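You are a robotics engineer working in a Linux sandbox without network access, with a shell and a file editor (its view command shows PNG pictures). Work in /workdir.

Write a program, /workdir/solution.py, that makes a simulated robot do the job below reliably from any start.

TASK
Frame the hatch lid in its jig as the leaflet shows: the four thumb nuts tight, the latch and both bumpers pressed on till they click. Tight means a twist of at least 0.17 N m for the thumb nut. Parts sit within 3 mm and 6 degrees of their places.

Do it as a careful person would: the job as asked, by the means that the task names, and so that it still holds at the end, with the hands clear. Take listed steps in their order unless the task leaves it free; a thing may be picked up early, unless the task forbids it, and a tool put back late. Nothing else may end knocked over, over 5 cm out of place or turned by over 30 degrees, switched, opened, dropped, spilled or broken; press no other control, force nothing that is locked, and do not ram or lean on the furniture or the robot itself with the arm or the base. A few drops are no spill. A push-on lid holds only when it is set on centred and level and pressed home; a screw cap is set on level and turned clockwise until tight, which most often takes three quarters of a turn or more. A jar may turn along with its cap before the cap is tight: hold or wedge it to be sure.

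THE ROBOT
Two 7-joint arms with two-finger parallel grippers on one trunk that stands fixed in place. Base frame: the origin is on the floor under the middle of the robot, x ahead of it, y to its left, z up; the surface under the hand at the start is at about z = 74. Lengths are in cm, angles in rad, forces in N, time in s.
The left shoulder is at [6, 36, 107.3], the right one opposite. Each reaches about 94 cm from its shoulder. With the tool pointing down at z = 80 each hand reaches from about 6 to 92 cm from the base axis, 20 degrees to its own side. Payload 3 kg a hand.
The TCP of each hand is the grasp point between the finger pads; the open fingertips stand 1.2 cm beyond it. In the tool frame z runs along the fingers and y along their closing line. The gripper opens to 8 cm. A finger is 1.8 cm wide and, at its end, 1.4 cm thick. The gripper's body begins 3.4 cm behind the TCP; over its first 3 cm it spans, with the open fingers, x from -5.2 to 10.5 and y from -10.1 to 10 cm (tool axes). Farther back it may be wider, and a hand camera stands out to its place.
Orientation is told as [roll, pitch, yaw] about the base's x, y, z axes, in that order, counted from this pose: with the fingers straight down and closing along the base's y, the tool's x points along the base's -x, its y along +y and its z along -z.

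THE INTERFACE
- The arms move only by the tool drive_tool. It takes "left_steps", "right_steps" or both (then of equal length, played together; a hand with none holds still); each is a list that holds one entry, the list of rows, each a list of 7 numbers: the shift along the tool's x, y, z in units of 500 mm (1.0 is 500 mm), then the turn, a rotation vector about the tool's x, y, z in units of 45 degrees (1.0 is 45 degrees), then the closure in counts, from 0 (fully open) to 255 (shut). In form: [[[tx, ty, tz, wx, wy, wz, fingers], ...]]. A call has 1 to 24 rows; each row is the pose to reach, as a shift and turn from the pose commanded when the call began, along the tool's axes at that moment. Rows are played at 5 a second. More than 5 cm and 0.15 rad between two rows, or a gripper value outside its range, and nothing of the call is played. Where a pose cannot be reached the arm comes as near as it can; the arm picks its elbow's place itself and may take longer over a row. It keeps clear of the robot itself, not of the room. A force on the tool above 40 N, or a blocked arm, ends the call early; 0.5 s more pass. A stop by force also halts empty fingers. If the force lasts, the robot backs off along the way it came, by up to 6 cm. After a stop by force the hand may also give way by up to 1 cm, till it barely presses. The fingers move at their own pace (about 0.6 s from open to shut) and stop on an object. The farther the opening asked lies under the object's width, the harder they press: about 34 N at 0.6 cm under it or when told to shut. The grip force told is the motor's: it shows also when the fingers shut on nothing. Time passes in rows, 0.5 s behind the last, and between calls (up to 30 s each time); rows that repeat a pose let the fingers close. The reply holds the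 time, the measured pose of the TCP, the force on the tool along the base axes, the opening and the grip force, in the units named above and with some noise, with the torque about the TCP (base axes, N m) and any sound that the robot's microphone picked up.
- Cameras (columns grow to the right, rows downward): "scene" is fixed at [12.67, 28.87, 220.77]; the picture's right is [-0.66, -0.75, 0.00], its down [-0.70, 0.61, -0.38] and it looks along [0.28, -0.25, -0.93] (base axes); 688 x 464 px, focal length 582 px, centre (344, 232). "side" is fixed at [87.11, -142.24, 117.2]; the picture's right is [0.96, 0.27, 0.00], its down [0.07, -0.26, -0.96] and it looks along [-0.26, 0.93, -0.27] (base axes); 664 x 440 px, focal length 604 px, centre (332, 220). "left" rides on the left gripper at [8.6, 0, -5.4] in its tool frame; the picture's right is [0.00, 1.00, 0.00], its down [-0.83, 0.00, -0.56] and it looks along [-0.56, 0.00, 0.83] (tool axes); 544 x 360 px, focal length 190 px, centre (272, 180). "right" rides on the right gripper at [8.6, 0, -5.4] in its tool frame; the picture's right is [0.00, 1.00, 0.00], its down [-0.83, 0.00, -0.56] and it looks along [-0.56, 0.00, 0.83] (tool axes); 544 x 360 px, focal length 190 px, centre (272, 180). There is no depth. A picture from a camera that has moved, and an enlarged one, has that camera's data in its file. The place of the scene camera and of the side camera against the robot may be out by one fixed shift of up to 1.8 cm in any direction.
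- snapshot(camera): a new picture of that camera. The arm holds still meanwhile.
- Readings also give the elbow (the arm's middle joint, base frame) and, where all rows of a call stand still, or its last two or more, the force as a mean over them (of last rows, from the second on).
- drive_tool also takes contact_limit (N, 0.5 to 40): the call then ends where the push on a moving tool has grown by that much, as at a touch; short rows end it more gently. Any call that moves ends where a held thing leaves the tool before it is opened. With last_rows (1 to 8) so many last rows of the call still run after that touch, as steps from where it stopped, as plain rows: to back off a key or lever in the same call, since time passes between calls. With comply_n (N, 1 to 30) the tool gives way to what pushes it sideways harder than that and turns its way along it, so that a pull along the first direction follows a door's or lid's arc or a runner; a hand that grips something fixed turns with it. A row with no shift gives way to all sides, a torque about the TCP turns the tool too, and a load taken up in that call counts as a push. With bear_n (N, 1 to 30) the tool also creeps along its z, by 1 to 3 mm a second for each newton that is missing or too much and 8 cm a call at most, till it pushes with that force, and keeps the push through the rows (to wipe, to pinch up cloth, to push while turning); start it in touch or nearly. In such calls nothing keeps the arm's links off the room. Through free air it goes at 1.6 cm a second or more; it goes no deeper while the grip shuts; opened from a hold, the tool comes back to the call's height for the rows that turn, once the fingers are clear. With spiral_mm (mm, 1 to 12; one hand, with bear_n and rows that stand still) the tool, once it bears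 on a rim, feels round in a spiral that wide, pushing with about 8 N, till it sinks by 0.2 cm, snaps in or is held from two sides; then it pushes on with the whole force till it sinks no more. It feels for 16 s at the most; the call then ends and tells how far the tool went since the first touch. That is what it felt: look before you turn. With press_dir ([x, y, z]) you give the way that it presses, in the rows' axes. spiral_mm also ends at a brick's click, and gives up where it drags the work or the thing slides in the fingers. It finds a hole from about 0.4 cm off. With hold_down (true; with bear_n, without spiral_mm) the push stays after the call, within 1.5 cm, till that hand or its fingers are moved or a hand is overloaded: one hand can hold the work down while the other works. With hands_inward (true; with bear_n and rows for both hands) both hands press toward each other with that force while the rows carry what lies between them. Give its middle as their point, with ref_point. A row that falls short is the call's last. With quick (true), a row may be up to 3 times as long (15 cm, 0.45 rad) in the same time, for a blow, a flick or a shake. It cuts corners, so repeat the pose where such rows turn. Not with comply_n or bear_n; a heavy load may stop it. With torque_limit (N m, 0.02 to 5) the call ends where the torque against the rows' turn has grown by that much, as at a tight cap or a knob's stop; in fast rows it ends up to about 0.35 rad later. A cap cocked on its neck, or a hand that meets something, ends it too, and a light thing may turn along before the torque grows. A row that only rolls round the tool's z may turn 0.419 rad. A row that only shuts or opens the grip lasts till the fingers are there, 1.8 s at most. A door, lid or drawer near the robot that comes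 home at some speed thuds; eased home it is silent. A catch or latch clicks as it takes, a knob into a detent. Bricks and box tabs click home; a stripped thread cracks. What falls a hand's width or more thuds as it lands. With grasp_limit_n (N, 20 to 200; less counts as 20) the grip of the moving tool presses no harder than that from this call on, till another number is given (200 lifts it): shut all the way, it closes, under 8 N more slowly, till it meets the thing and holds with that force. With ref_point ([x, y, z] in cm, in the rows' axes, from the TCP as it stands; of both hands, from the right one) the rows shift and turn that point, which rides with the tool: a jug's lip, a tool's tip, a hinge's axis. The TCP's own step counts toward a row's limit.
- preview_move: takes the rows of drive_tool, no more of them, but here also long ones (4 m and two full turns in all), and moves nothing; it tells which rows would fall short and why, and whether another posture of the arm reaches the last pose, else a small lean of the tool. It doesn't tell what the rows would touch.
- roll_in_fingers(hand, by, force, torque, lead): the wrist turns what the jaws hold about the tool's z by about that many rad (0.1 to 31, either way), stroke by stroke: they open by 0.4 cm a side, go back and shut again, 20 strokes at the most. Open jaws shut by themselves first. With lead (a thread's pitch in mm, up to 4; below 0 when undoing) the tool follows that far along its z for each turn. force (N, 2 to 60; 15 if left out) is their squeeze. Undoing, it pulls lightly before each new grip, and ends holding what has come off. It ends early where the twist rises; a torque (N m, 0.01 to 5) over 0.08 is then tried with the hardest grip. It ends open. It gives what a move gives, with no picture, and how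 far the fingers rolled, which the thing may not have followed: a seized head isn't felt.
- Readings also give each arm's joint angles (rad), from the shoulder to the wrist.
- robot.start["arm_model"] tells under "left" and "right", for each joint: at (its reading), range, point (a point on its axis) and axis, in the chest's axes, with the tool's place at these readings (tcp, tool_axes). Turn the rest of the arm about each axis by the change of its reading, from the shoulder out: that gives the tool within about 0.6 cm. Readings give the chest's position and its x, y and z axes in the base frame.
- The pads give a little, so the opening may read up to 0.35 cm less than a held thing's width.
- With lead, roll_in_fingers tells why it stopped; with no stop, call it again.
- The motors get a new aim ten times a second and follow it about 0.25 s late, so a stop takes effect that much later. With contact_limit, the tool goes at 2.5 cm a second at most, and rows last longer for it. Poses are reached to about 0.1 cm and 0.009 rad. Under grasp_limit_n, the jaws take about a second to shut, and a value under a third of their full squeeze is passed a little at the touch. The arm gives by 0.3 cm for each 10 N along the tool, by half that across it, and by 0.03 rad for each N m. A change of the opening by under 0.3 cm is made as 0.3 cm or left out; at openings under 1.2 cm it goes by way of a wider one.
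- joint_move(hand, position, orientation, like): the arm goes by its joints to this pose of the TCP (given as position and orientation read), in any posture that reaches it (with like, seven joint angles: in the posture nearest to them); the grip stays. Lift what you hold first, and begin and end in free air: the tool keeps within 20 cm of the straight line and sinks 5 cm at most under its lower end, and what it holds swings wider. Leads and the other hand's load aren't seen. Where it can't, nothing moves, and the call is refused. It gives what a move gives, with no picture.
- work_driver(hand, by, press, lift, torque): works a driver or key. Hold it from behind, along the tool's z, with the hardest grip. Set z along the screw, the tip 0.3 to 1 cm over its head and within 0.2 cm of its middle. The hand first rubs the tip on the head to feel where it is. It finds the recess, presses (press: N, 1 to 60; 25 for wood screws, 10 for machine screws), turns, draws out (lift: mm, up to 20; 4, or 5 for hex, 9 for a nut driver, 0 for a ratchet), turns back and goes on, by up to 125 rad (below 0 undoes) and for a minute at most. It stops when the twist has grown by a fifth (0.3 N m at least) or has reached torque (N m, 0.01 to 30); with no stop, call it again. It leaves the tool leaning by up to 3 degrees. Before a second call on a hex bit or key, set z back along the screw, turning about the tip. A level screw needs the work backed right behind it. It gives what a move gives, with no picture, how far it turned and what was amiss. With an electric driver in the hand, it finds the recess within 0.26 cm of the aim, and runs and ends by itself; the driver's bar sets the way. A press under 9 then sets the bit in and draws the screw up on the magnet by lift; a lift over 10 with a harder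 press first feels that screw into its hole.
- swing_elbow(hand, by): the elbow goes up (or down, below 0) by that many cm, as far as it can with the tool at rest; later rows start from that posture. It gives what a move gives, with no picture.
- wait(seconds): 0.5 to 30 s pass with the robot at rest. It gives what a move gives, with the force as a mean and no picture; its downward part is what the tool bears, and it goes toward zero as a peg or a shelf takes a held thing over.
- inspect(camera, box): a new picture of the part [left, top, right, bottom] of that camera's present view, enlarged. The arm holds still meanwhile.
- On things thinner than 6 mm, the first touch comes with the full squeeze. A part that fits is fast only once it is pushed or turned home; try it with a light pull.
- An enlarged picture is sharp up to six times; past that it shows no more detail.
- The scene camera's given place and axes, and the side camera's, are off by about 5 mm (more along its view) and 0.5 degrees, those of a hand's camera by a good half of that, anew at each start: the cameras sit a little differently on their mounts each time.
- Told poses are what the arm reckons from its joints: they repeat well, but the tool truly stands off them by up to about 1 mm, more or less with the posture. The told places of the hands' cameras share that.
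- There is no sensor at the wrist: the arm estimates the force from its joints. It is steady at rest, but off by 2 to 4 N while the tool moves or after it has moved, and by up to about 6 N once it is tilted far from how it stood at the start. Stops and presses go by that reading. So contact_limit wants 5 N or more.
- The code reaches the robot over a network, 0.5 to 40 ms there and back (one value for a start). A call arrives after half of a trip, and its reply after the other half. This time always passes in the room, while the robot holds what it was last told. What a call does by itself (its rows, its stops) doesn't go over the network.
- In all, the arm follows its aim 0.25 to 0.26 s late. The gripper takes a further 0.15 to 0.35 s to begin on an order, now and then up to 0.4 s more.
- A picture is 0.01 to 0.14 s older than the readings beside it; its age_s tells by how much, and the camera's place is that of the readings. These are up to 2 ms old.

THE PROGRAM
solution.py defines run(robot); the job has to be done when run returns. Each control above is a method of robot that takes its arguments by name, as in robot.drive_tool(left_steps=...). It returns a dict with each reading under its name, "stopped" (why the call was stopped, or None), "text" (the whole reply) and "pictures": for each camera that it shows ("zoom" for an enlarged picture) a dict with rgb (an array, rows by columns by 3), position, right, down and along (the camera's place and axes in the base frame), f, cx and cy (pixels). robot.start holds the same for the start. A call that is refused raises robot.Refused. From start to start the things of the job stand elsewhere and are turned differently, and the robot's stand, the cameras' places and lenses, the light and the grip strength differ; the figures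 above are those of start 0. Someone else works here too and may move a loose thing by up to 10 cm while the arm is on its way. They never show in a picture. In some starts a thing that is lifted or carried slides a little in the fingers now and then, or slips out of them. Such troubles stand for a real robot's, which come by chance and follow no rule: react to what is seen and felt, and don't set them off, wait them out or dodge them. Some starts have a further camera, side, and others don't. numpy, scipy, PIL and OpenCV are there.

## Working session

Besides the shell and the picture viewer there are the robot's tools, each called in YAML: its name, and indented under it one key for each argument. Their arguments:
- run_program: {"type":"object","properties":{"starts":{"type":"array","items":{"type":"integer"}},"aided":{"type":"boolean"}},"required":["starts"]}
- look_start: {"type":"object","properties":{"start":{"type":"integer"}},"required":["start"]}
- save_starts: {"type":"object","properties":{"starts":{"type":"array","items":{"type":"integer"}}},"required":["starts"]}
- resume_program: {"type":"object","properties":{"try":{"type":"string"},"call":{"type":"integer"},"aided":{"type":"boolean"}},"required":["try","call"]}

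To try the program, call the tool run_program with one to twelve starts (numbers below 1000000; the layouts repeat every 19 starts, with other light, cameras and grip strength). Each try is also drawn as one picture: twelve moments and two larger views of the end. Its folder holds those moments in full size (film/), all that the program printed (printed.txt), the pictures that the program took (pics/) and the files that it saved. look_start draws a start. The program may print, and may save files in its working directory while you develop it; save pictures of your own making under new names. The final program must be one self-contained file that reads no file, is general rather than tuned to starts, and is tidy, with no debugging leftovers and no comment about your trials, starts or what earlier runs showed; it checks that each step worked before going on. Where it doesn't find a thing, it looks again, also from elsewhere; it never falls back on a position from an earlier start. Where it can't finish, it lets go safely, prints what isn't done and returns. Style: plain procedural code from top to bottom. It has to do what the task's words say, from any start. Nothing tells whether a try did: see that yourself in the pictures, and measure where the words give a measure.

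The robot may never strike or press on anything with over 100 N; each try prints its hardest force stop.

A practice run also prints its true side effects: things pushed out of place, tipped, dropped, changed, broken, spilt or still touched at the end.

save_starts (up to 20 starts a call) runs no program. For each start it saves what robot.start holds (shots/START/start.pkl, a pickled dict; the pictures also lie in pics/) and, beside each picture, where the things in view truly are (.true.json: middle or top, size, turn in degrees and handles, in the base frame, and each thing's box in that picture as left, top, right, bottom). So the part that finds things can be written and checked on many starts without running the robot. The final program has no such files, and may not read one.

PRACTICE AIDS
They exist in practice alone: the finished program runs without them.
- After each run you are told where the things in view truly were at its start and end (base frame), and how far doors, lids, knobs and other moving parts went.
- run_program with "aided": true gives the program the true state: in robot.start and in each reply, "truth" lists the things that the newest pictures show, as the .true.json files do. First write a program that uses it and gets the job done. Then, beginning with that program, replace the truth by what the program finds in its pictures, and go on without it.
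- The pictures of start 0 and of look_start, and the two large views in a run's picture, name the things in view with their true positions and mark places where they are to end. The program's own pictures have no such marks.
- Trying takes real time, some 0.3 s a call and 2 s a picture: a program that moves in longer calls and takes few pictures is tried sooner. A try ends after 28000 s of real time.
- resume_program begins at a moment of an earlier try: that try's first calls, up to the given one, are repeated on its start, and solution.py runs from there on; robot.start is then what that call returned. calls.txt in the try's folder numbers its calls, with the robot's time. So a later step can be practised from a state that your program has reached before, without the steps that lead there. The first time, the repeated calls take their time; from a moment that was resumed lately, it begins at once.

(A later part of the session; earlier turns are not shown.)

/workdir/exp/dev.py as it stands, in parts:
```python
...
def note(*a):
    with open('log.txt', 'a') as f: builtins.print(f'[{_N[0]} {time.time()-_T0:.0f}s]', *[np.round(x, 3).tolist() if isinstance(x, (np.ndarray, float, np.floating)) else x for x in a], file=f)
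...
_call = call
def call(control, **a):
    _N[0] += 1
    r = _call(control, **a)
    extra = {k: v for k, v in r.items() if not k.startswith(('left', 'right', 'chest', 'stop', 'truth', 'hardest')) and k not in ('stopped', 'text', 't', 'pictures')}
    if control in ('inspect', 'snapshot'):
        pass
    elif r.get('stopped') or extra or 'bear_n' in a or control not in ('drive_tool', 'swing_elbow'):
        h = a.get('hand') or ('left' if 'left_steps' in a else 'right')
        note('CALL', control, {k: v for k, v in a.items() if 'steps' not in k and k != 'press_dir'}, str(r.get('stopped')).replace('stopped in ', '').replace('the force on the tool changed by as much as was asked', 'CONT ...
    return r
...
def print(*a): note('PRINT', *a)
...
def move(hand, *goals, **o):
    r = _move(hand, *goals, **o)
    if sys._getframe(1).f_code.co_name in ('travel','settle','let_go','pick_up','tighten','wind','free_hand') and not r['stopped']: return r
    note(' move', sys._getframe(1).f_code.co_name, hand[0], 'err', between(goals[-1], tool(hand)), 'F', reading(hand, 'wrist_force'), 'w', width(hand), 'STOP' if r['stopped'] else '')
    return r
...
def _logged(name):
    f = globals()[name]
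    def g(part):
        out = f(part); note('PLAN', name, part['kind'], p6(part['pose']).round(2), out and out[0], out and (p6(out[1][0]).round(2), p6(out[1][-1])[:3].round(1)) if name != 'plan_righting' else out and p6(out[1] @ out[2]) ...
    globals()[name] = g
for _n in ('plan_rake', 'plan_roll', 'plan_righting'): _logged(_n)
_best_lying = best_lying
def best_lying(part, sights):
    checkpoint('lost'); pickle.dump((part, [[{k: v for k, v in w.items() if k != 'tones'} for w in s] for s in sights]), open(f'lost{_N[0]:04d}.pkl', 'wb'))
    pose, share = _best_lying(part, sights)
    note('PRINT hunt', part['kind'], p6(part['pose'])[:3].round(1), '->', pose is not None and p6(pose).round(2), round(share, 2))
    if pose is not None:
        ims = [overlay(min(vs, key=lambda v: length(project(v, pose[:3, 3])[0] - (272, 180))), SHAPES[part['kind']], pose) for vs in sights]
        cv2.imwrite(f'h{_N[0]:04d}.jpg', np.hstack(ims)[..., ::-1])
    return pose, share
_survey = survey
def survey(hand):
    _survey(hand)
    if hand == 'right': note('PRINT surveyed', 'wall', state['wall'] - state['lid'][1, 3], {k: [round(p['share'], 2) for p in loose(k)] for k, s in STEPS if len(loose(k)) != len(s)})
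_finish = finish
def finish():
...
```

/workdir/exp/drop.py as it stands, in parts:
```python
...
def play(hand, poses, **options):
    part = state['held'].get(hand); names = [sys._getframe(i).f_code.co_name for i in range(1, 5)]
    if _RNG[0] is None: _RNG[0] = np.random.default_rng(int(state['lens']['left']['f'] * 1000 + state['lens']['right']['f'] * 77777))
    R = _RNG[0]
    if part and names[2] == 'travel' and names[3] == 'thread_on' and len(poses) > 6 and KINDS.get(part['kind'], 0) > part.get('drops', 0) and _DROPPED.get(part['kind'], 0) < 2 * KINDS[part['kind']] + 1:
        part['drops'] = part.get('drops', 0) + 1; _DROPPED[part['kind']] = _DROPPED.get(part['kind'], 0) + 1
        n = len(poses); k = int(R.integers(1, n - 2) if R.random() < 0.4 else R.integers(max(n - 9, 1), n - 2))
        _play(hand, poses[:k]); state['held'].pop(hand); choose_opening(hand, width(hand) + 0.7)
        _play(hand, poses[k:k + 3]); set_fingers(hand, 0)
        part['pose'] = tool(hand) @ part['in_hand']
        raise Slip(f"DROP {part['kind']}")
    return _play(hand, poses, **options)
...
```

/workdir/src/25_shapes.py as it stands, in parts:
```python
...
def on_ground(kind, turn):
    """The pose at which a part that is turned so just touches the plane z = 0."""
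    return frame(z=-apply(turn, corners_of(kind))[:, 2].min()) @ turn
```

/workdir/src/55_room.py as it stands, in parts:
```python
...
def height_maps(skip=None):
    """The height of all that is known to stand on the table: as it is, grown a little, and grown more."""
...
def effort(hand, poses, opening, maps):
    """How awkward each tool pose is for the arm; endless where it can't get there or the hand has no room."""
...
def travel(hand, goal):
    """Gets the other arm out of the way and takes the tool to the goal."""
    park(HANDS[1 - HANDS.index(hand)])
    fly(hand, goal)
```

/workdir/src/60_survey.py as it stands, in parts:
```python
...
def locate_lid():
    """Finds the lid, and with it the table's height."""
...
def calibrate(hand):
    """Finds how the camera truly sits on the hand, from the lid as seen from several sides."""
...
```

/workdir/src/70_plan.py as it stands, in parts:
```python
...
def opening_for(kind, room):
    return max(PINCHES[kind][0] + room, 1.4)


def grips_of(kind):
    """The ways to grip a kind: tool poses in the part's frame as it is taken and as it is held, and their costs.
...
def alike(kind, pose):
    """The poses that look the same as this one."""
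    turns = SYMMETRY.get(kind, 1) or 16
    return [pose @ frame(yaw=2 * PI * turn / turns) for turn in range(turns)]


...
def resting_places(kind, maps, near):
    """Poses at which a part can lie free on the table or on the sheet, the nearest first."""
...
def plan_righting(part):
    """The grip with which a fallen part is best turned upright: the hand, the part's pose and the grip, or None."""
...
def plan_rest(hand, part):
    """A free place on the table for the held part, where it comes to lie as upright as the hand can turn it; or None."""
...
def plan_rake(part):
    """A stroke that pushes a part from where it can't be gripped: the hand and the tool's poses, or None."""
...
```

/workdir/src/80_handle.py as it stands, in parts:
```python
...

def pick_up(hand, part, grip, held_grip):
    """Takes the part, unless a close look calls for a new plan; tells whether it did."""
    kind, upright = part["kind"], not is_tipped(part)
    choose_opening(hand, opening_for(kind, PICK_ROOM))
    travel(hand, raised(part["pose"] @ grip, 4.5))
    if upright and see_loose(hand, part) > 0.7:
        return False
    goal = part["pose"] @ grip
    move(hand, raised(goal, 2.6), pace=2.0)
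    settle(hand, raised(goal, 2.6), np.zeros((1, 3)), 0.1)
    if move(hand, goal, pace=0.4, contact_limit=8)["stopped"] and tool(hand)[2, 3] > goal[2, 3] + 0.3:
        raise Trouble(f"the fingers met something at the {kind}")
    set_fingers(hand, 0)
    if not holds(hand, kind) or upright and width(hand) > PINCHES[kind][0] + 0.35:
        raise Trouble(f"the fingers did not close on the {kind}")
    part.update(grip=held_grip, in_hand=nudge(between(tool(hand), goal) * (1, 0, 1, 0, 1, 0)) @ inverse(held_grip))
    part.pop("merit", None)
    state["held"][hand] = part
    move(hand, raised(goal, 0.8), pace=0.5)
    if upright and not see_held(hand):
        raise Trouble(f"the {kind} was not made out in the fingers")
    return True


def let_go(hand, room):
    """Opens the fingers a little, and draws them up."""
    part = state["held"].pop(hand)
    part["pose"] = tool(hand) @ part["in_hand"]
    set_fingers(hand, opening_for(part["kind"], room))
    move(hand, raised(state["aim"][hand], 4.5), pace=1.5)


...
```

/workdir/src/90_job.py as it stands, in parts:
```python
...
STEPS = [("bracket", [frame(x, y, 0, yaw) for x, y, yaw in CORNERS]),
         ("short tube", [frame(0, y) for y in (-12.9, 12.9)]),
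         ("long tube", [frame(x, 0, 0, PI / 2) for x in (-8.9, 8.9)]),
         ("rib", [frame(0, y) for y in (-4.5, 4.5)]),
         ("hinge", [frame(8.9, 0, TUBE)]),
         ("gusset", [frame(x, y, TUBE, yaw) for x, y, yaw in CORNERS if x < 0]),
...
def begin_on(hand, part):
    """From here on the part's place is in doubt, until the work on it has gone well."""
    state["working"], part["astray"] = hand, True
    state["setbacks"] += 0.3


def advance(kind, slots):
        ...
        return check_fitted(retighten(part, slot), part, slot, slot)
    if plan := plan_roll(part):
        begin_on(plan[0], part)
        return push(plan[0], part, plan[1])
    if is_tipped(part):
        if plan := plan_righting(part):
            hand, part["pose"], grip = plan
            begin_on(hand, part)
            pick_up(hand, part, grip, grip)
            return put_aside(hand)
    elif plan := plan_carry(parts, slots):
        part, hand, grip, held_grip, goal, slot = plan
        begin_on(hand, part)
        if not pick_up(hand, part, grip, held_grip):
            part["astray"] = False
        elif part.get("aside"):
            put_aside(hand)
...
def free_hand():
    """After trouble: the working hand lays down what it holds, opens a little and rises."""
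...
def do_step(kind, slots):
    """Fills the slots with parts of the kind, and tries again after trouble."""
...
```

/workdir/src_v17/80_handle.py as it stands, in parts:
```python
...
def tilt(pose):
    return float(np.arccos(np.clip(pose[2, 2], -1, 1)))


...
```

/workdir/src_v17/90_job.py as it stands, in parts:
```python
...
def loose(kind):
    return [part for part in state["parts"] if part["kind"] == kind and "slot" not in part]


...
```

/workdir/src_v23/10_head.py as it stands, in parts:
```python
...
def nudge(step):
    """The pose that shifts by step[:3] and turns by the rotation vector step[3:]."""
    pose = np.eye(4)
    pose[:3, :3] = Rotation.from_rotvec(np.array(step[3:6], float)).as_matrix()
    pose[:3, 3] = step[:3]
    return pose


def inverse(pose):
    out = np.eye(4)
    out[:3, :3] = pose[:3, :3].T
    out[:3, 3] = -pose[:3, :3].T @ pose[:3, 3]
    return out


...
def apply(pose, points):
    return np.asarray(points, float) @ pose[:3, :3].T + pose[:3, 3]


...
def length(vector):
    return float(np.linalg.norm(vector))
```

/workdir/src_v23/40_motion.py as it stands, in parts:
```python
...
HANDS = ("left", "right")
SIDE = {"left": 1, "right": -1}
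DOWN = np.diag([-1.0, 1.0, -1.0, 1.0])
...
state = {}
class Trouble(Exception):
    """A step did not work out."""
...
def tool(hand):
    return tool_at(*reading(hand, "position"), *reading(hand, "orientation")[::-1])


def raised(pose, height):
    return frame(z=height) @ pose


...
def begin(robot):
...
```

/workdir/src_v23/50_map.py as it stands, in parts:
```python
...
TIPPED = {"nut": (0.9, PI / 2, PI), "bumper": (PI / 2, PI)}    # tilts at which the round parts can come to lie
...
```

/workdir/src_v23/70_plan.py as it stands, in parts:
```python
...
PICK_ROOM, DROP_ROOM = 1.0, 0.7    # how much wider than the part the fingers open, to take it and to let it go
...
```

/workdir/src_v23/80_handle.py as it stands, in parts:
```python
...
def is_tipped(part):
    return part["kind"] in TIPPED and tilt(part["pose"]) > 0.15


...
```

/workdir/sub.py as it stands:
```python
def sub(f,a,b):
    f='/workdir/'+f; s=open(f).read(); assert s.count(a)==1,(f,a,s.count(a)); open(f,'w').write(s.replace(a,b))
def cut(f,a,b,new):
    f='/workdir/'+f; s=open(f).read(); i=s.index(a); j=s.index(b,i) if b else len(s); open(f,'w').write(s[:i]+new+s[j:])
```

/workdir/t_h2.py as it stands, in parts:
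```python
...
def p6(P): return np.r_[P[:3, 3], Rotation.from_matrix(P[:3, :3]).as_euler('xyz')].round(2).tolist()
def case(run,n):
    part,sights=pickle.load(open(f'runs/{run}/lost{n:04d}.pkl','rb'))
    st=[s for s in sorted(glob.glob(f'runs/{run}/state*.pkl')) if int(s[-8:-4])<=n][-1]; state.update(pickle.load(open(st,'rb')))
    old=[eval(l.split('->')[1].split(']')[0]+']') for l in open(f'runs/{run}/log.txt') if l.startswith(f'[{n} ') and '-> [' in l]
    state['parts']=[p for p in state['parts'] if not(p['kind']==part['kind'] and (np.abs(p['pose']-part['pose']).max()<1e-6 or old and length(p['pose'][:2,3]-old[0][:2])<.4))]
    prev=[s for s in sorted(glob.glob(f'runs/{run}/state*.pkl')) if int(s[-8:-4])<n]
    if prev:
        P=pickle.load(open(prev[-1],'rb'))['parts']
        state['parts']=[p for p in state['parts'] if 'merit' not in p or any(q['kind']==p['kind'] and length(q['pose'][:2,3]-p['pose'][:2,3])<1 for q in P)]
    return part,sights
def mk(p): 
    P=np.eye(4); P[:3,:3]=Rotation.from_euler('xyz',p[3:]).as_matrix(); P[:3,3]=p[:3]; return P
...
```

```bash
cd /workdir && python3 - <<'EOF'
from sub import *
f='src/80_handle.py'
sub(f,'''def pick_up(hand, part, grip, held_grip):
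    """Takes the part, unless a close look calls for a new plan; tells whether it did."""
    kind, upright = part["kind"], not is_tipped(part)
''','''def pick_up(hand, part, grip, held_grip, upright=True):
    """Takes the part, unless a close look at an upright one calls for a new plan; tells whether it did."""
    kind = part["kind"]
''')
sub('src/90_job.py','pick_up(hand, part, grip, grip)','pick_up(hand, part, grip, grip, upright=False)')
f='exp/dev.py'
cut(f,'_best_lying = best_lying','_survey = survey','''_best_lying = best_lying
def best_lying(part, sights, guesses):
    pose, share = _best_lying(part, sights, guesses)
    note('PRINT hunt', part['kind'], p6(part['pose'])[:3].round(1), '->', p6(pose).round(2), round(share, 2))
    return pose, share
_identify = identify
def identify(part, sights):
    pickle.dump((part, [[{k: v for k, v in w.items() if k != 'tones'} for w in s] for s in sights], {k: v for k, v in state.items() if k != 'robot'}), open(f'lost{_N[0]:04d}.pkl', 'wb'))
    before = list(state['parts']); out = _identify(part, sights); tag = lambda ps: [(p['kind'], p6(p['pose'])[:2].round().tolist()) for p in ps]
    far = lambda p, qs: p is not part and not any(q['kind'] == p['kind'] and length(q['pose'][:2, 3] - p['pose'][:2, 3]) < .7 for q in qs)
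    gone, new = [p for p in before if far(p, state['parts'])], [p for p in state['parts'] if far(p, before)]
    if gone or new or out and part.get('aside'): note('PRINT', *['aside'] * bool(part.get('aside')), *(['gone', tag(gone)] if gone else []), *(['new', tag(new)] if new else []))
    return out
''')
sub(f,"    r = _call(control, **a)\n","    r = _call(control, **a)\n    if 'left_elbow' in r and r['left_elbow'][1] > 43.5: note('ELBOW', r['left_elbow'], r['left_position'])\n")
sub(f,"in ('travel','settle'","in ('fly','settle'")
sub(f,"    f = globals()[name]\n    def g(part):\n        out = f(part); note(","    f = globals()[name]\n    def g(part):\n        out = f(part)\n        if out or name != 'plan_roll': note(")
sub(f,"p6(out[1] @ out[2]).round(2)); return out","p6(out[1] @ out[2]).round(2))\n        return out")
sub('t_h2.py',"    part,sights=pickle.load(open(f'runs/{run}/lost{n:04d}.pkl','rb'))\n","""    part,sights,*rest=pickle.load(open(f'runs/{run}/lost{n:04d}.pkl','rb'))
    if rest:
        state.update(rest[0]); return part,sights
""")
sub('exp/drop.py',"names = [sys._getframe(i).f_code.co_name for i in range(1, 5)]","names = [sys._getframe(i).f_code.co_name for i in (1, 2, 4, 5)]")
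EOF
cat > exp/tumble.py <<'EOF'


# ================= test: tip parts over on the table and right them again
class Done(Exception): pass
_pc = plan_carry; _WATCH = [None]
def plan_carry(parts, slots):
    p = _WATCH[0]
    if p is not None and not any(q.get('aside') or q.get('astray') or tilt(q['pose']) > 0.05 for q in loose(p)) and len(loose(p)) >= _WATCH[1]: raise Done
    return _pc(parts, slots)
def tip(kind, turn, R):
    part = max(loose(kind), key=lambda p: -length(p['pose'][:2, 3] - state['lid'][:2, 3])); maps = height_maps(part)
    taken, held, costs = grips_of(kind)
    c = np.array([effort(h, part['pose'] @ taken, opening_for(kind, PICK_ROOM), maps) + costs for h in HANDS]); h, g = np.unravel_index(c.argmin(), c.shape)
    if not np.isfinite(c.min()): raise Trouble('no grip')
    hand = HANDS[h]; begin_on(hand, part)
    if not pick_up(hand, part, taken[g], held[g]): raise Trouble('moved')
    move(hand, raised(tool(hand), 1.5), pace=1.0); maps = height_maps()
    rests = [r for r in itertools.islice(resting_places(kind, maps, apply(state['lid'], (-6, 24 * SIDE[hand], 0))[:2]), 200) if r[2, 3] < state['table'] + .1]
    rests = np.array([p for r in rests[:60] for p in alike(kind, r)])
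    for up in np.arange(0.2, 9, 0.4):
        tools = raised(rests @ on_ground(kind, nudge((0, 0, 0, *turn, 0))), up) @ inverse(part['in_hand'])
        c = effort(hand, tools, opening_for(kind, 1), maps) + R.random(len(tools))
        if np.isfinite(c.min()): break
    else: raise Trouble('no drop pose')
    travel(hand, raised(tools[c.argmin()], 2)); move(hand, tools[c.argmin()], pace=0.5, contact_limit=7); let_go(hand, 2.0)
    note('PRINT TIPPED', kind, turn, 'from', up); state['working'] = None
def run(robot):
    begin(robot); locate_lid()
    for hand in HANDS: calibrate(hand); survey(hand)
    R = np.random.default_rng(int(state['lens']['left']['f'] * 1000 + state['lens']['right']['f'] * 77777)); good = bad = 0
    for kind, turn in TRIALS:
        state['setbacks'] = 0; _WATCH[:] = [None, len(loose(kind))]
        try:
            free_hand(); tip(kind, turn, R)
        except Trouble as t: note('PRINT GAVE UP tipping', kind, t); continue
        _WATCH[0] = kind
        try: do_step(kind, dict(STEPS)[kind])
        except Done: note('PRINT fitted: UPRIGHT', kind, round(state['setbacks'], 1)); good += 1
        except Trouble as t: note('PRINT GAVE UP', t); bad += 1
    builtins.print(good, bad)
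TRIALS = [('hinge', (0, 1.05)), ('latch', (1.05, 0)), ('nut', (0, 1.5)), ('bumper', (0, 1.3)), ('short tube', (1.0, 0)), ('latch', (0, 1.2)), ('nut', (0, 1.9)), ('latch', (0, -1.2)), ('bumper', (0, 1.9)), ('latch', (-1.05, 0)), ('hinge', (0, 1.05))]
EOF
cat > t_x.py <<'EOF'
from t_h2 import *
for run,n,P in (('75',698,[52.97,-3.48,76.58,-0.15,1.22,0.03]),('74',1901,[62.92,7.66,76.83,-1.54,-0.01,0.05]),('80',1491,[60.28,-3.41,76.91,-1.58,0.01,0.21]),('75',1824,[42.5,-14.75,75.77,-3.12,0.01,-3.14]),('84',1072,[49.4,-16.57,74.49,0.32,0.9,1.0]),('85',1503,[60.74,7.02,75.48,0.18,0.81,0.11]),('73',1150,[84.6,-16.1,75.11,-0.11,1.54,-0.46])):
    part,s=case('023_start'+run,n); part['pose']=mk(P); state['parts'].append(part); state['setbacks']=0; t=time.time()
    out=plan_righting(part); k=part['kind']
    if not out: print(run,k,None,time.time()-t); r=plan_rake(part); print('  rake',r and (p6(r[1][0]),p6(r[1][-1]))); continue
    hand,pose,grip=out; T=pose@grip; part['pose']=pose; part['in_hand']=inverse(grip); state['held']={hand:part}; state['readings'][hand+'_position']=T[:3,3]
    g=plan_rest(hand,part); print(run,k,hand,'tool',p6(T@DOWN),'rest',g and (p6(g[0])[:3],round(tilt(g[0]),2),p6(g[0]@grip@DOWN)),round(time.time()-t,1))
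EOF
python3 t_x.py && ./build.sh exp/dev.py exp/tumble.py
```

```text
75 hinge right tool [52.86, -3.02, 77.66, 0.0, 0.6, 1.76] rest ([49.49, -29.7, 80.89], 1.57, [50.18, -29.19, 81.68, 0.0, 1.0, 0.79]) 0.2
74 latch left tool [62.83, 9.19, 79.32, 0.0, -0.5, -1.52] rest ([50.91, 33.52, 74.42], 0.14, [52.46, 35.07, 76.35, 0.0, 0.9, 0.79]) 0.1
80 latch left tool [59.98, -1.91, 79.39, 0.0, -0.4, -1.36] rest ([45.6, 17.63, 74.59], 0.28, [43.62, 17.63, 76.73, 0.0, 0.9, 3.14]) 0.1
75 nut right tool [42.53, -15.09, 75.59, 0.0, -0.4, 1.61] rest ([48.25, -20.67, 75.75], 1.92, [48.51, -20.78, 76.01, 0.0, 0.8, 2.75]) 0.3
84 nut right tool [50.0, -16.16, 76.47, 0.0, 0.0, 2.17] rest ([42.96, -18.88, 75.2], 1.57, [43.39, -17.98, 76.58, 0.0, -0.3, 3.14]) 0.2
85 bumper left tool [61.2, 6.5, 77.42, 0.0, -0.0, -1.71] rest ([59.97, 27.09, 74.84], 1.57, [60.42, 27.81, 76.29, 0.0, 0.0, 0.0]) 0.2
73 nut right tool [85.54, -16.44, 75.85, 0.0, 0.5, 2.79] rest ([68.97, -24.08, 74.8], 1.24, [68.97, -24.81, 75.81, 0.0, 0.8, 1.57]) 0.2<sys>:0: UserWarning: Gimbal lock detected. Setting third angle to zero since it is not possible to uniquely determine all angles.
```

```bash
cd /workdir && wc -l src/* && cat build.sh && ls runs | tail -5
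```

```text
   69 src/10_head.py
   60 src/20_build.py
  177 src/25_shapes.py
  141 src/30_fit.py
  200 src/40_motion.py
  166 src/50_map.py
  120 src/55_room.py
  112 src/60_survey.py
  208 src/65_hunt.py
  239 src/70_plan.py
  260 src/80_handle.py
  164 src/90_job.py
 1916 total
#!/bin/bash
# usage: build.sh [extra files appended after src]
cd /workdir; cat src/*.py "$@" > solution.py; python3 -m py_compile solution.py
023_start76
023_start80
023_start84
023_start85
023_start86
```

```bash
cd /workdir && cat src/70_plan.py
```

```text
# ------------------------------------------------------------------ planning a carry

# For each kind: the thickness that is pinched, the least height of the fingertips over the part's underside,
# and the places where it may be pinched, as x, y, the way the wall runs there, and a cost.
ALL_ROUND = [(0, 0, yaw, 0) for yaw in np.arange(8) * PI / 8]
PINCHES = {
    "bracket": (TUBE, 0.3, [(s * np.cos(yaw), s * np.sin(yaw), yaw, 0.4 * (s - 2.2))
                            for yaw in (0, PI / 2) for s in (2.2, 3.2, 4.3)]),
    "short tube": (TUBE, 0.3, [(s, 0, 0, 0.4 * abs(s)) for s in (0, -1.2, 1.2, -2.4, 2.4)]),
    "long tube": (TUBE, 0.3, [(s, 0, 0, 0.4 * abs(s)) for s in (0, -2, 2, -4, 4, -6, 6)]),
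    "rib": (TUBE, 0.3, [(s, 0, 0, 0.4 * abs(s)) for s in (0, -2, 2, -4, 4, -6, 6)]),
    "hinge": (0.2, 1.0, [(1.05, s, PI / 2, 0.4 * abs(s)) for s in (0, -2, 2, -4, 4, -6, 6)]),
    "gusset": (0.2, 0.45, [((4.15 - s) / 2 ** 0.5, (4.15 + s) / 2 ** 0.5, -PI / 4, 0.6 * abs(s)) for s in (0, -1.2, 1.2)]),
    "nut": (2.48, 0.65, ALL_ROUND),
    "latch": (4.0, 1.45, [(0, 0, 0, 0)]),
    "bumper": (1.69, 0.35, ALL_ROUND + [(0.45 * np.cos(yaw), 0.45 * np.sin(yaw), yaw, 2) for yaw in np.arange(16) * PI / 8])}
# Where a part that has fallen over may be pinched: a point, and the part's axis along which the fingers close.
FALLEN_PINCHES = {"nut": [((0, 0, 1.38), 1), ((0, 0, 0.9), 2)], "bumper": [((0, 0, 0.75), 1), ((0, 0, 0.72), 2)],
                  "latch": [((0, 0, 1.35), 1), ((0, 0, 1.35), 2), ((0, 1.75, 1.2), 0), ((0, -1.75, 1.2), 0)],
                  "hinge": [((x, y, z), axis) for x, z, axis in ((-0.4, 0.12, 2), (1.05, 2.0, 0)) for y in (0, -3, 3, -6, 6)]}
LEANS = (0, 0.14, -0.14, 0.28, -0.28, 0.42, -0.42, 0.55)
ROLLS = (0, 0.13, -0.13, 0.24, -0.24)
DICE = np.random.default_rng(0)    # varies the choice of grip after a setback
PICK_ROOM, DROP_ROOM = 1.0, 0.7    # how much wider than the part the fingers open, to take it and to let it go


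def opening_for(kind, room):
    return max(PINCHES[kind][0] + room, 1.4)


def grips_of(kind):
    """The ways to grip a kind: tool poses in the part's frame as it is taken and as it is held, and their costs.

    The tool may lean along the pinched wall. It may also roll across it; the wall then squares up in the fingers.
    """
    _, low, places = PINCHES[kind]
    rolls = ROLLS if SYMMETRY.get(kind, 1) else (0,)
    taken, held, costs = [], [], []
    for (x, y, yaw, cost), flip, lean, roll in itertools.product(places, (0, PI), LEANS, rolls):
        dip = 0.85 * abs(np.sin(lean)) + max((opening_for(kind, PICK_ROOM) / 2 + 1.4) * abs(np.sin(roll)) - 0.17, 0)
        tips, back = frame(x, y, low + dip + 0.3, yaw + flip), tool_at(0, 0, 0, pitch=lean) @ frame(z=0.3 - TIP)
        taken.append(tips @ nudge((0, 0, 0, roll, 0, 0)) @ back)
        held.append(tips @ back)
        costs.append(cost + 5 * abs(lean) + 14 * abs(roll))
    return np.array(taken), np.array(held), costs + min(state["setbacks"], 2) * DICE.random(len(costs))


def alike(kind, pose):
    """The poses that look the same as this one."""
    turns = SYMMETRY.get(kind, 1) or 16
    return [pose @ frame(yaw=2 * PI * turn / turns) for turn in range(turns)]


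def fitting_effort(hand, kind, poses, maps):
    """The effort of tool poses that fit a part, best with the camera facing the lid's middle."""
    inward = state["lid"][:2, 3] - poses[..., :2, 3]
    cost = effort(hand, poses, opening_for(kind, DROP_ROOM), maps) + 0.04 * (inward * poses[..., :2, 0]).sum(-1)
    return np.where(poses[..., 2, 2] > -0.999, np.inf, cost) if kind == "nut" else cost


def resting_places(kind, maps, near):
    """Poses at which a part can lie free on the table or on the sheet, the nearest first."""
    lid, outline = state["lid"], np.c_[footprint(kind, np.eye(4)), np.zeros(len(footprint(kind, np.eye(4))))]
    outline = outline[::1 + len(outline) // 40]
    bare = cv2.erode(np.uint8(state["bare"]), disc(2.0)) > 0
    centres = apply(lid, grid(-24, 18, -45, 45, 0, 3))
    for x, y, _ in centres[np.argsort(np.linalg.norm(centres[:, :2] - near, axis=1))]:
        on_sheet = (np.abs(apply(inverse(lid), (x, y, 0))[:2]) < (7, 11)).all()
        z = lid[2, 3] if on_sheet else state["table"]
        for yaw in np.arange(8 // (SYMMETRY.get(kind, 1) or 8)) * PI / 4:
            pose = frame(x, y, z, yaw) @ frame(*-outline.mean(0))
            under = cells(apply(pose, outline))
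            if maps[2][under].max() < z + 0.03 and (maps[0][under].min() > z - 0.03 if on_sheet else bare[under].all()):
                yield pose


def doubt(part):
    return 25 * max(0.55 - part["share"], 0)


def cheapest(choices):
    """Of choices that begin with their cost, the rest of the cheapest; None if all costs are endless."""
    best = min(choices, key=lambda choice: choice[0], default=(np.inf,))
    return best[1:] if np.isfinite(best[0]) else None


def plan_carry(parts, slots):
    """The best carry that brings one of the parts into a slot, or to a place from where it gets there better.

    Gives the part, the hand, the grip as taken and as held, the goal, and the slot or None; None if there is no way.
    """
    kind, lid = parts[0]["kind"], state["lid"]
    taken, held, costs = grips_of(kind)
    opening, carries, known = opening_for(kind, PICK_ROOM), [], []
    goals = [(slot, lid @ pose) for slot in slots for pose in alike(kind, slot)]
    for part in parts:
        maps = height_maps(part)
        taking = np.array([effort(hand, part["pose"] @ taken, opening, maps) for hand in HANDS]) + doubt(part)
        fitting = np.array([[fitting_effort(hand, kind, goal @ held, maps) for hand in HANDS] for _, goal in goals])
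        total = taking + fitting + 1.5 * costs
        goal, hand, grip = np.unravel_index(total.argmin(), total.shape)
        carries.append((total.min(), part, HANDS[hand], taken[grip], held[grip], *goals[goal][::-1]))
        known.append((part, maps, taking + costs, fitting.min(0) + 1.5 * costs))
    for part, maps, taking, fitting in known:
        if min(carry[0] for carry in carries) < 4 or np.isinf(taking.min()):
            continue
        firsts, seconds = np.argsort(taking.min(0))[:24], np.argsort(fitting.min(0))[:48]
        for rest in itertools.islice(resting_places(kind, maps, lid[:2, 3] - (6, 0)), 120):
            turned = np.array(alike(kind, rest))
            first = taking[:, firsts] + np.stack([effort(hand, turned[:, None] @ held[firsts], opening, maps) for hand in HANDS], 1)
            second = fitting[:, seconds] + [effort(hand, rest @ taken[seconds], opening, maps) for hand in HANDS]
            turn, hand, grip = np.unravel_index(first.argmin(), first.shape)
            cost = 3.5 + 0.6 * first.min() + second.min() + 0.4 * doubt(part) + 0.03 * length(rest[:2, 3] - lid[:2, 3])
            carries.append((cost, part, HANDS[hand], taken[firsts[grip]], held[firsts[grip]], turned[turn], None))
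    return cheapest(carries)


def is_tipped(part):
    return part["kind"] in FALLEN and tilt(part["pose"]) > (0.15 if part["kind"] in ROUND else 0.55)


def leaning(leans):
    return np.array([tool_at(0, 0, 0, pitch=lean) for lean in leans])


def plan_righting(part):
    """The grip with which a fallen part is best turned upright: the hand, the part's pose and the grip, or None."""
    kind, maps, poses, grips = part["kind"], height_maps(part), [part["pose"]], []
    opening, leans, ends = opening_for(kind, PICK_ROOM), np.arange(-0.5, 0.85, 0.1), leaning(np.arange(-0.5, 0.95, 0.1))
    if kind in ROUND:
        spin = np.arctan2(-part["pose"][2, 1], -part["pose"][2, 0])
        poses = [part["pose"] @ frame(yaw=spin + turn) for turn in np.arange(8 if tilt(part["pose"]) > 2.8 else 1) * PI / 8]
    for pose, (point, axis), way, shift in itertools.product(poses, FALLEN_PINCHES[kind], (-1, 1), (0, -0.45, 0.45)):
        pinch, (x, y, z) = apply(pose, point), way * pose[:3, axis]
        if abs(z) > 0.72:
            continue
        base = frame(*pinch, np.arctan2(-x, y))
        squared = base @ nudge((0, 0, 0, -np.arcsin(z), 0, 0)) @ inverse(base) @ pose    # as the closing fingers turn it
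        tools = base @ leaning(leans) @ frame(shift, 0, 0.4 - TIP)
        lifts = np.clip(0.12 - clearance(maps[0], tools, finger_points(opening)), 0, 0.65)
        tools[:, 2, 3] += lifts
        left = np.arccos(np.clip(squared[:3, 2] @ tools[:, :3, :3] @ ends[:, 2, :3].T, -1, 1)).min(1)
        costs = 7 * left + np.abs(leans) + 2 * lifts + 3 * abs(z) + 4 * abs(shift) + 0.3 * abs(point[1])
        for hand in HANDS:
            total = costs + effort(hand, tools, opening, maps) + min(state["setbacks"], 2) * DICE.random()
            grips.append((total.min(), hand, squared, inverse(squared) @ tools[total.argmin()]))
    return cheapest(grips)


def plan_rest(hand, part):
    """A free place on the table for the held part, where it comes to lie as upright as the hand can turn it; or None."""
    kind, maps, choices = part["kind"], height_maps(), []
    opening, middle = opening_for(kind, PICK_ROOM), corners_of(kind).mean(0)
    near = (tool(hand)[:2, 3] + apply(state["lid"], (-8, 24 * SIDE[hand], 0))[:2]) / 2
    rests = (rest for rest in resting_places(kind, maps, near) if rest[2, 3] < state["table"] + 0.1)
    rests = np.array([pose for rest in itertools.islice(rests, 40 if kind in ROUND else 120) for pose in alike(kind, rest)])
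    for lying in leaning(np.arange(-0.6, 1.05, 0.1)) @ part["in_hand"] if is_tipped(part) else [np.eye(4)]:
        lying = frame(yaw=np.arctan2(lying[0, 1], lying[1, 1])) @ lying
        goals = rests.reshape(-1, 4, 4) @ on_ground(kind, frame(*middle - apply(lying, middle)) @ lying)
        tools = goals @ inverse(part["in_hand"])
        drops = np.maximum(0.1 - clearance(maps[0], tools, finger_points(opening)), 0.45 - clearance(maps[2], tools, BODY_POINTS))
        drops = drops.clip(0, 1.0)
        goals[:, 2, 3] += drops
        costs = effort(hand, goals @ inverse(part["in_hand"]), opening, maps) + 10 * tilt(lying) + 2 * drops
        choices += zip(costs + 0.1 * np.linalg.norm(goals[:, :2, 3] - near, axis=1), goals)
    return cheapest(choices)


def plan_roll(part):
    """A stroke that rolls a tube from its side, or the hinge from its leaf: the hand and the tool's poses, or None."""
    kind, pose, without, strokes = part["kind"], part["pose"], height_maps(part), []
    if part.get("aside") and tilt(pose) < 0.05:
        pivots = [pose @ frame(yaw=side) @ frame(TUBE / 2) for side in (-PI / 2, PI / 2)]
        swing = [frame(*apply(nudge((0, 0, -0.15, 0, turn, 0)), (-0.3, 0, TUBE))) for turn in np.linspace(0, 1.1, 7)]
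    elif kind == "hinge" and pose[2, 0] < -0.97 and pose[2, 3] < state["table"] + 1.6:
        pivots = [frame(*pose[:2, 3], state["table"], np.arctan2(-pose[1, 2], -pose[0, 2]))]
        swing = [frame(x, 0, z) for x, z in np.linspace((-2.6, 1.6), (0.7, 1.25), 7)]
    else:
        return None
    for pivot, hand, lean, flip in itertools.product(pivots, HANDS, (0, 0.15), (0, PI)):
        stroke = pivot @ np.array(swing) @ tool_at(0, 0, 0, 0, lean) @ frame(-0.9, 0, -TIP, flip)
        room = without[1][cells(footprint(kind, frame(*1.5 * pivot[:2, 0]) @ pose))].max()
        cost = effort(hand, stroke, 0, without).max() + 3 * lean + DICE.random()
        strokes.append((cost if room < pivot[2, 3] + 0.05 else np.inf, hand, stroke))
    return cheapest(strokes)


def pushed(kind, contact, way, far):
    """How a part slides and turns, cm by cm and in its own frame, when a point of its outline is pushed straight on."""
    points = footprint(kind, np.eye(4))
    middle, spread, poses = points.mean(0), points.var(0).sum(), [np.eye(4)]
    arm = np.array([middle[1] - contact[1], contact[0] - middle[0]])
    while len(poses) <= far and abs(heading(poses[-1])) < 0.6:
        slid = np.linalg.solve(np.eye(2) + np.outer(arm, arm) / spread, way @ poses[-1][:2, :2])
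        poses.append(poses[-1] @ frame(*middle + slid, 0, arm @ slid / spread) @ frame(*-middle))
    return poses


def pushers(height):
    """Tool poses whose closed fingertips stand on z = 0, just short of a wall of that height at x = 0."""
    poses = []
    for toward, lean, turn in itertools.product(np.arange(4) * PI / 2, (0, 0.2, 0.45, 0.7), np.arange(8) * PI / 4):
        pose = tool_at(0, 0, 0, toward, lean) @ frame(yaw=turn)
        tips = apply(pose, finger_points(0))
        low = tips[tips[:, 2] < tips[:, 2].min() + height + 0.3]
        poses.append(frame(-low[:, 0].max() - 0.7, -low[:, 1].mean(), 0.15 - low[:, 2].min()) @ pose)
    return np.array(poses)


def plan_rake(part):
    """A stroke that pushes a part from where it can't be gripped: the hand and the tool's poses, or None."""
    kind, maps, without = part["kind"], height_maps(), height_maps(part)
    corners, face = apply(part["pose"], corners_of(kind)), np.array(SHAPES[kind]["face"])
    x, y = corners.mean(0)[:2] if is_tipped(part) else part["pose"][:2, 3]
    pose = frame(x, y, max(corners[:, 2].min(), state["table"]), np.arctan2(-part["pose"][0, 1], part["pose"][1, 1]))
    in_the_way = without[0] > pose[2, 3] + 0.3
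    at_first = in_the_way[cells(footprint(kind, pose))].mean()
    (taken, _, costs), tools, strokes = grips_of(kind), pushers(np.ptp(corners[:, 2])), []
    contacts = [frame(*corner + share * edge, 0, np.arctan2(edge[0], -edge[1]))
                for corner, edge in zip(face, np.roll(face, -1, 0) - face)
                for share in ((0.08, 0.3, 0.5, 0.7, 0.92) if length(edge) > 4 else (0.5,))]
    for contact, slant in itertools.product(contacts, (0, -0.4, 0.4)):
        way, starts = (contact @ frame(yaw=slant))[:2, 0], pose @ contact @ tools
        ways = np.array([frame(*(step + 0.8 * (step > 0)) * pose[:2, :2] @ way) @ starts for step in range(9)])
        tiring = np.array([effort(hand, starts, 0, maps) + np.maximum.accumulate(effort(hand, ways, 0, without))
                           for hand in HANDS]) + 2 * (1 + starts[:, 2, 2]) + abs(slant)
        for far, moved in list(enumerate(pushed(kind, contact[:2, 3], way, 8)))[1:]:
            under = footprint(kind, pose @ moved)
            rubbing = in_the_way[cells(under)].mean()
            if rubbing > at_first + 0.05 or np.isinf(tiring[:, far].min()):
                break
            gripping = min((effort(hand, pose @ moved @ taken, opening_for(kind, PICK_ROOM), without) + costs).min() for hand in HANDS)
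            cost = min(gripping, 20) + 0.2 * length(under.mean(0) - state["lid"][:2, 3]) + 60 * rubbing + 3 / far
            hand, best = np.unravel_index(tiring[:, far].argmin(), tiring[:, far].shape)
            cost += tiring[hand, far, best] + min(state["setbacks"], 3) * DICE.random()
            strokes.append((cost, HANDS[hand], ways[:far + 1, best]))
    return cheapest(strokes)
```

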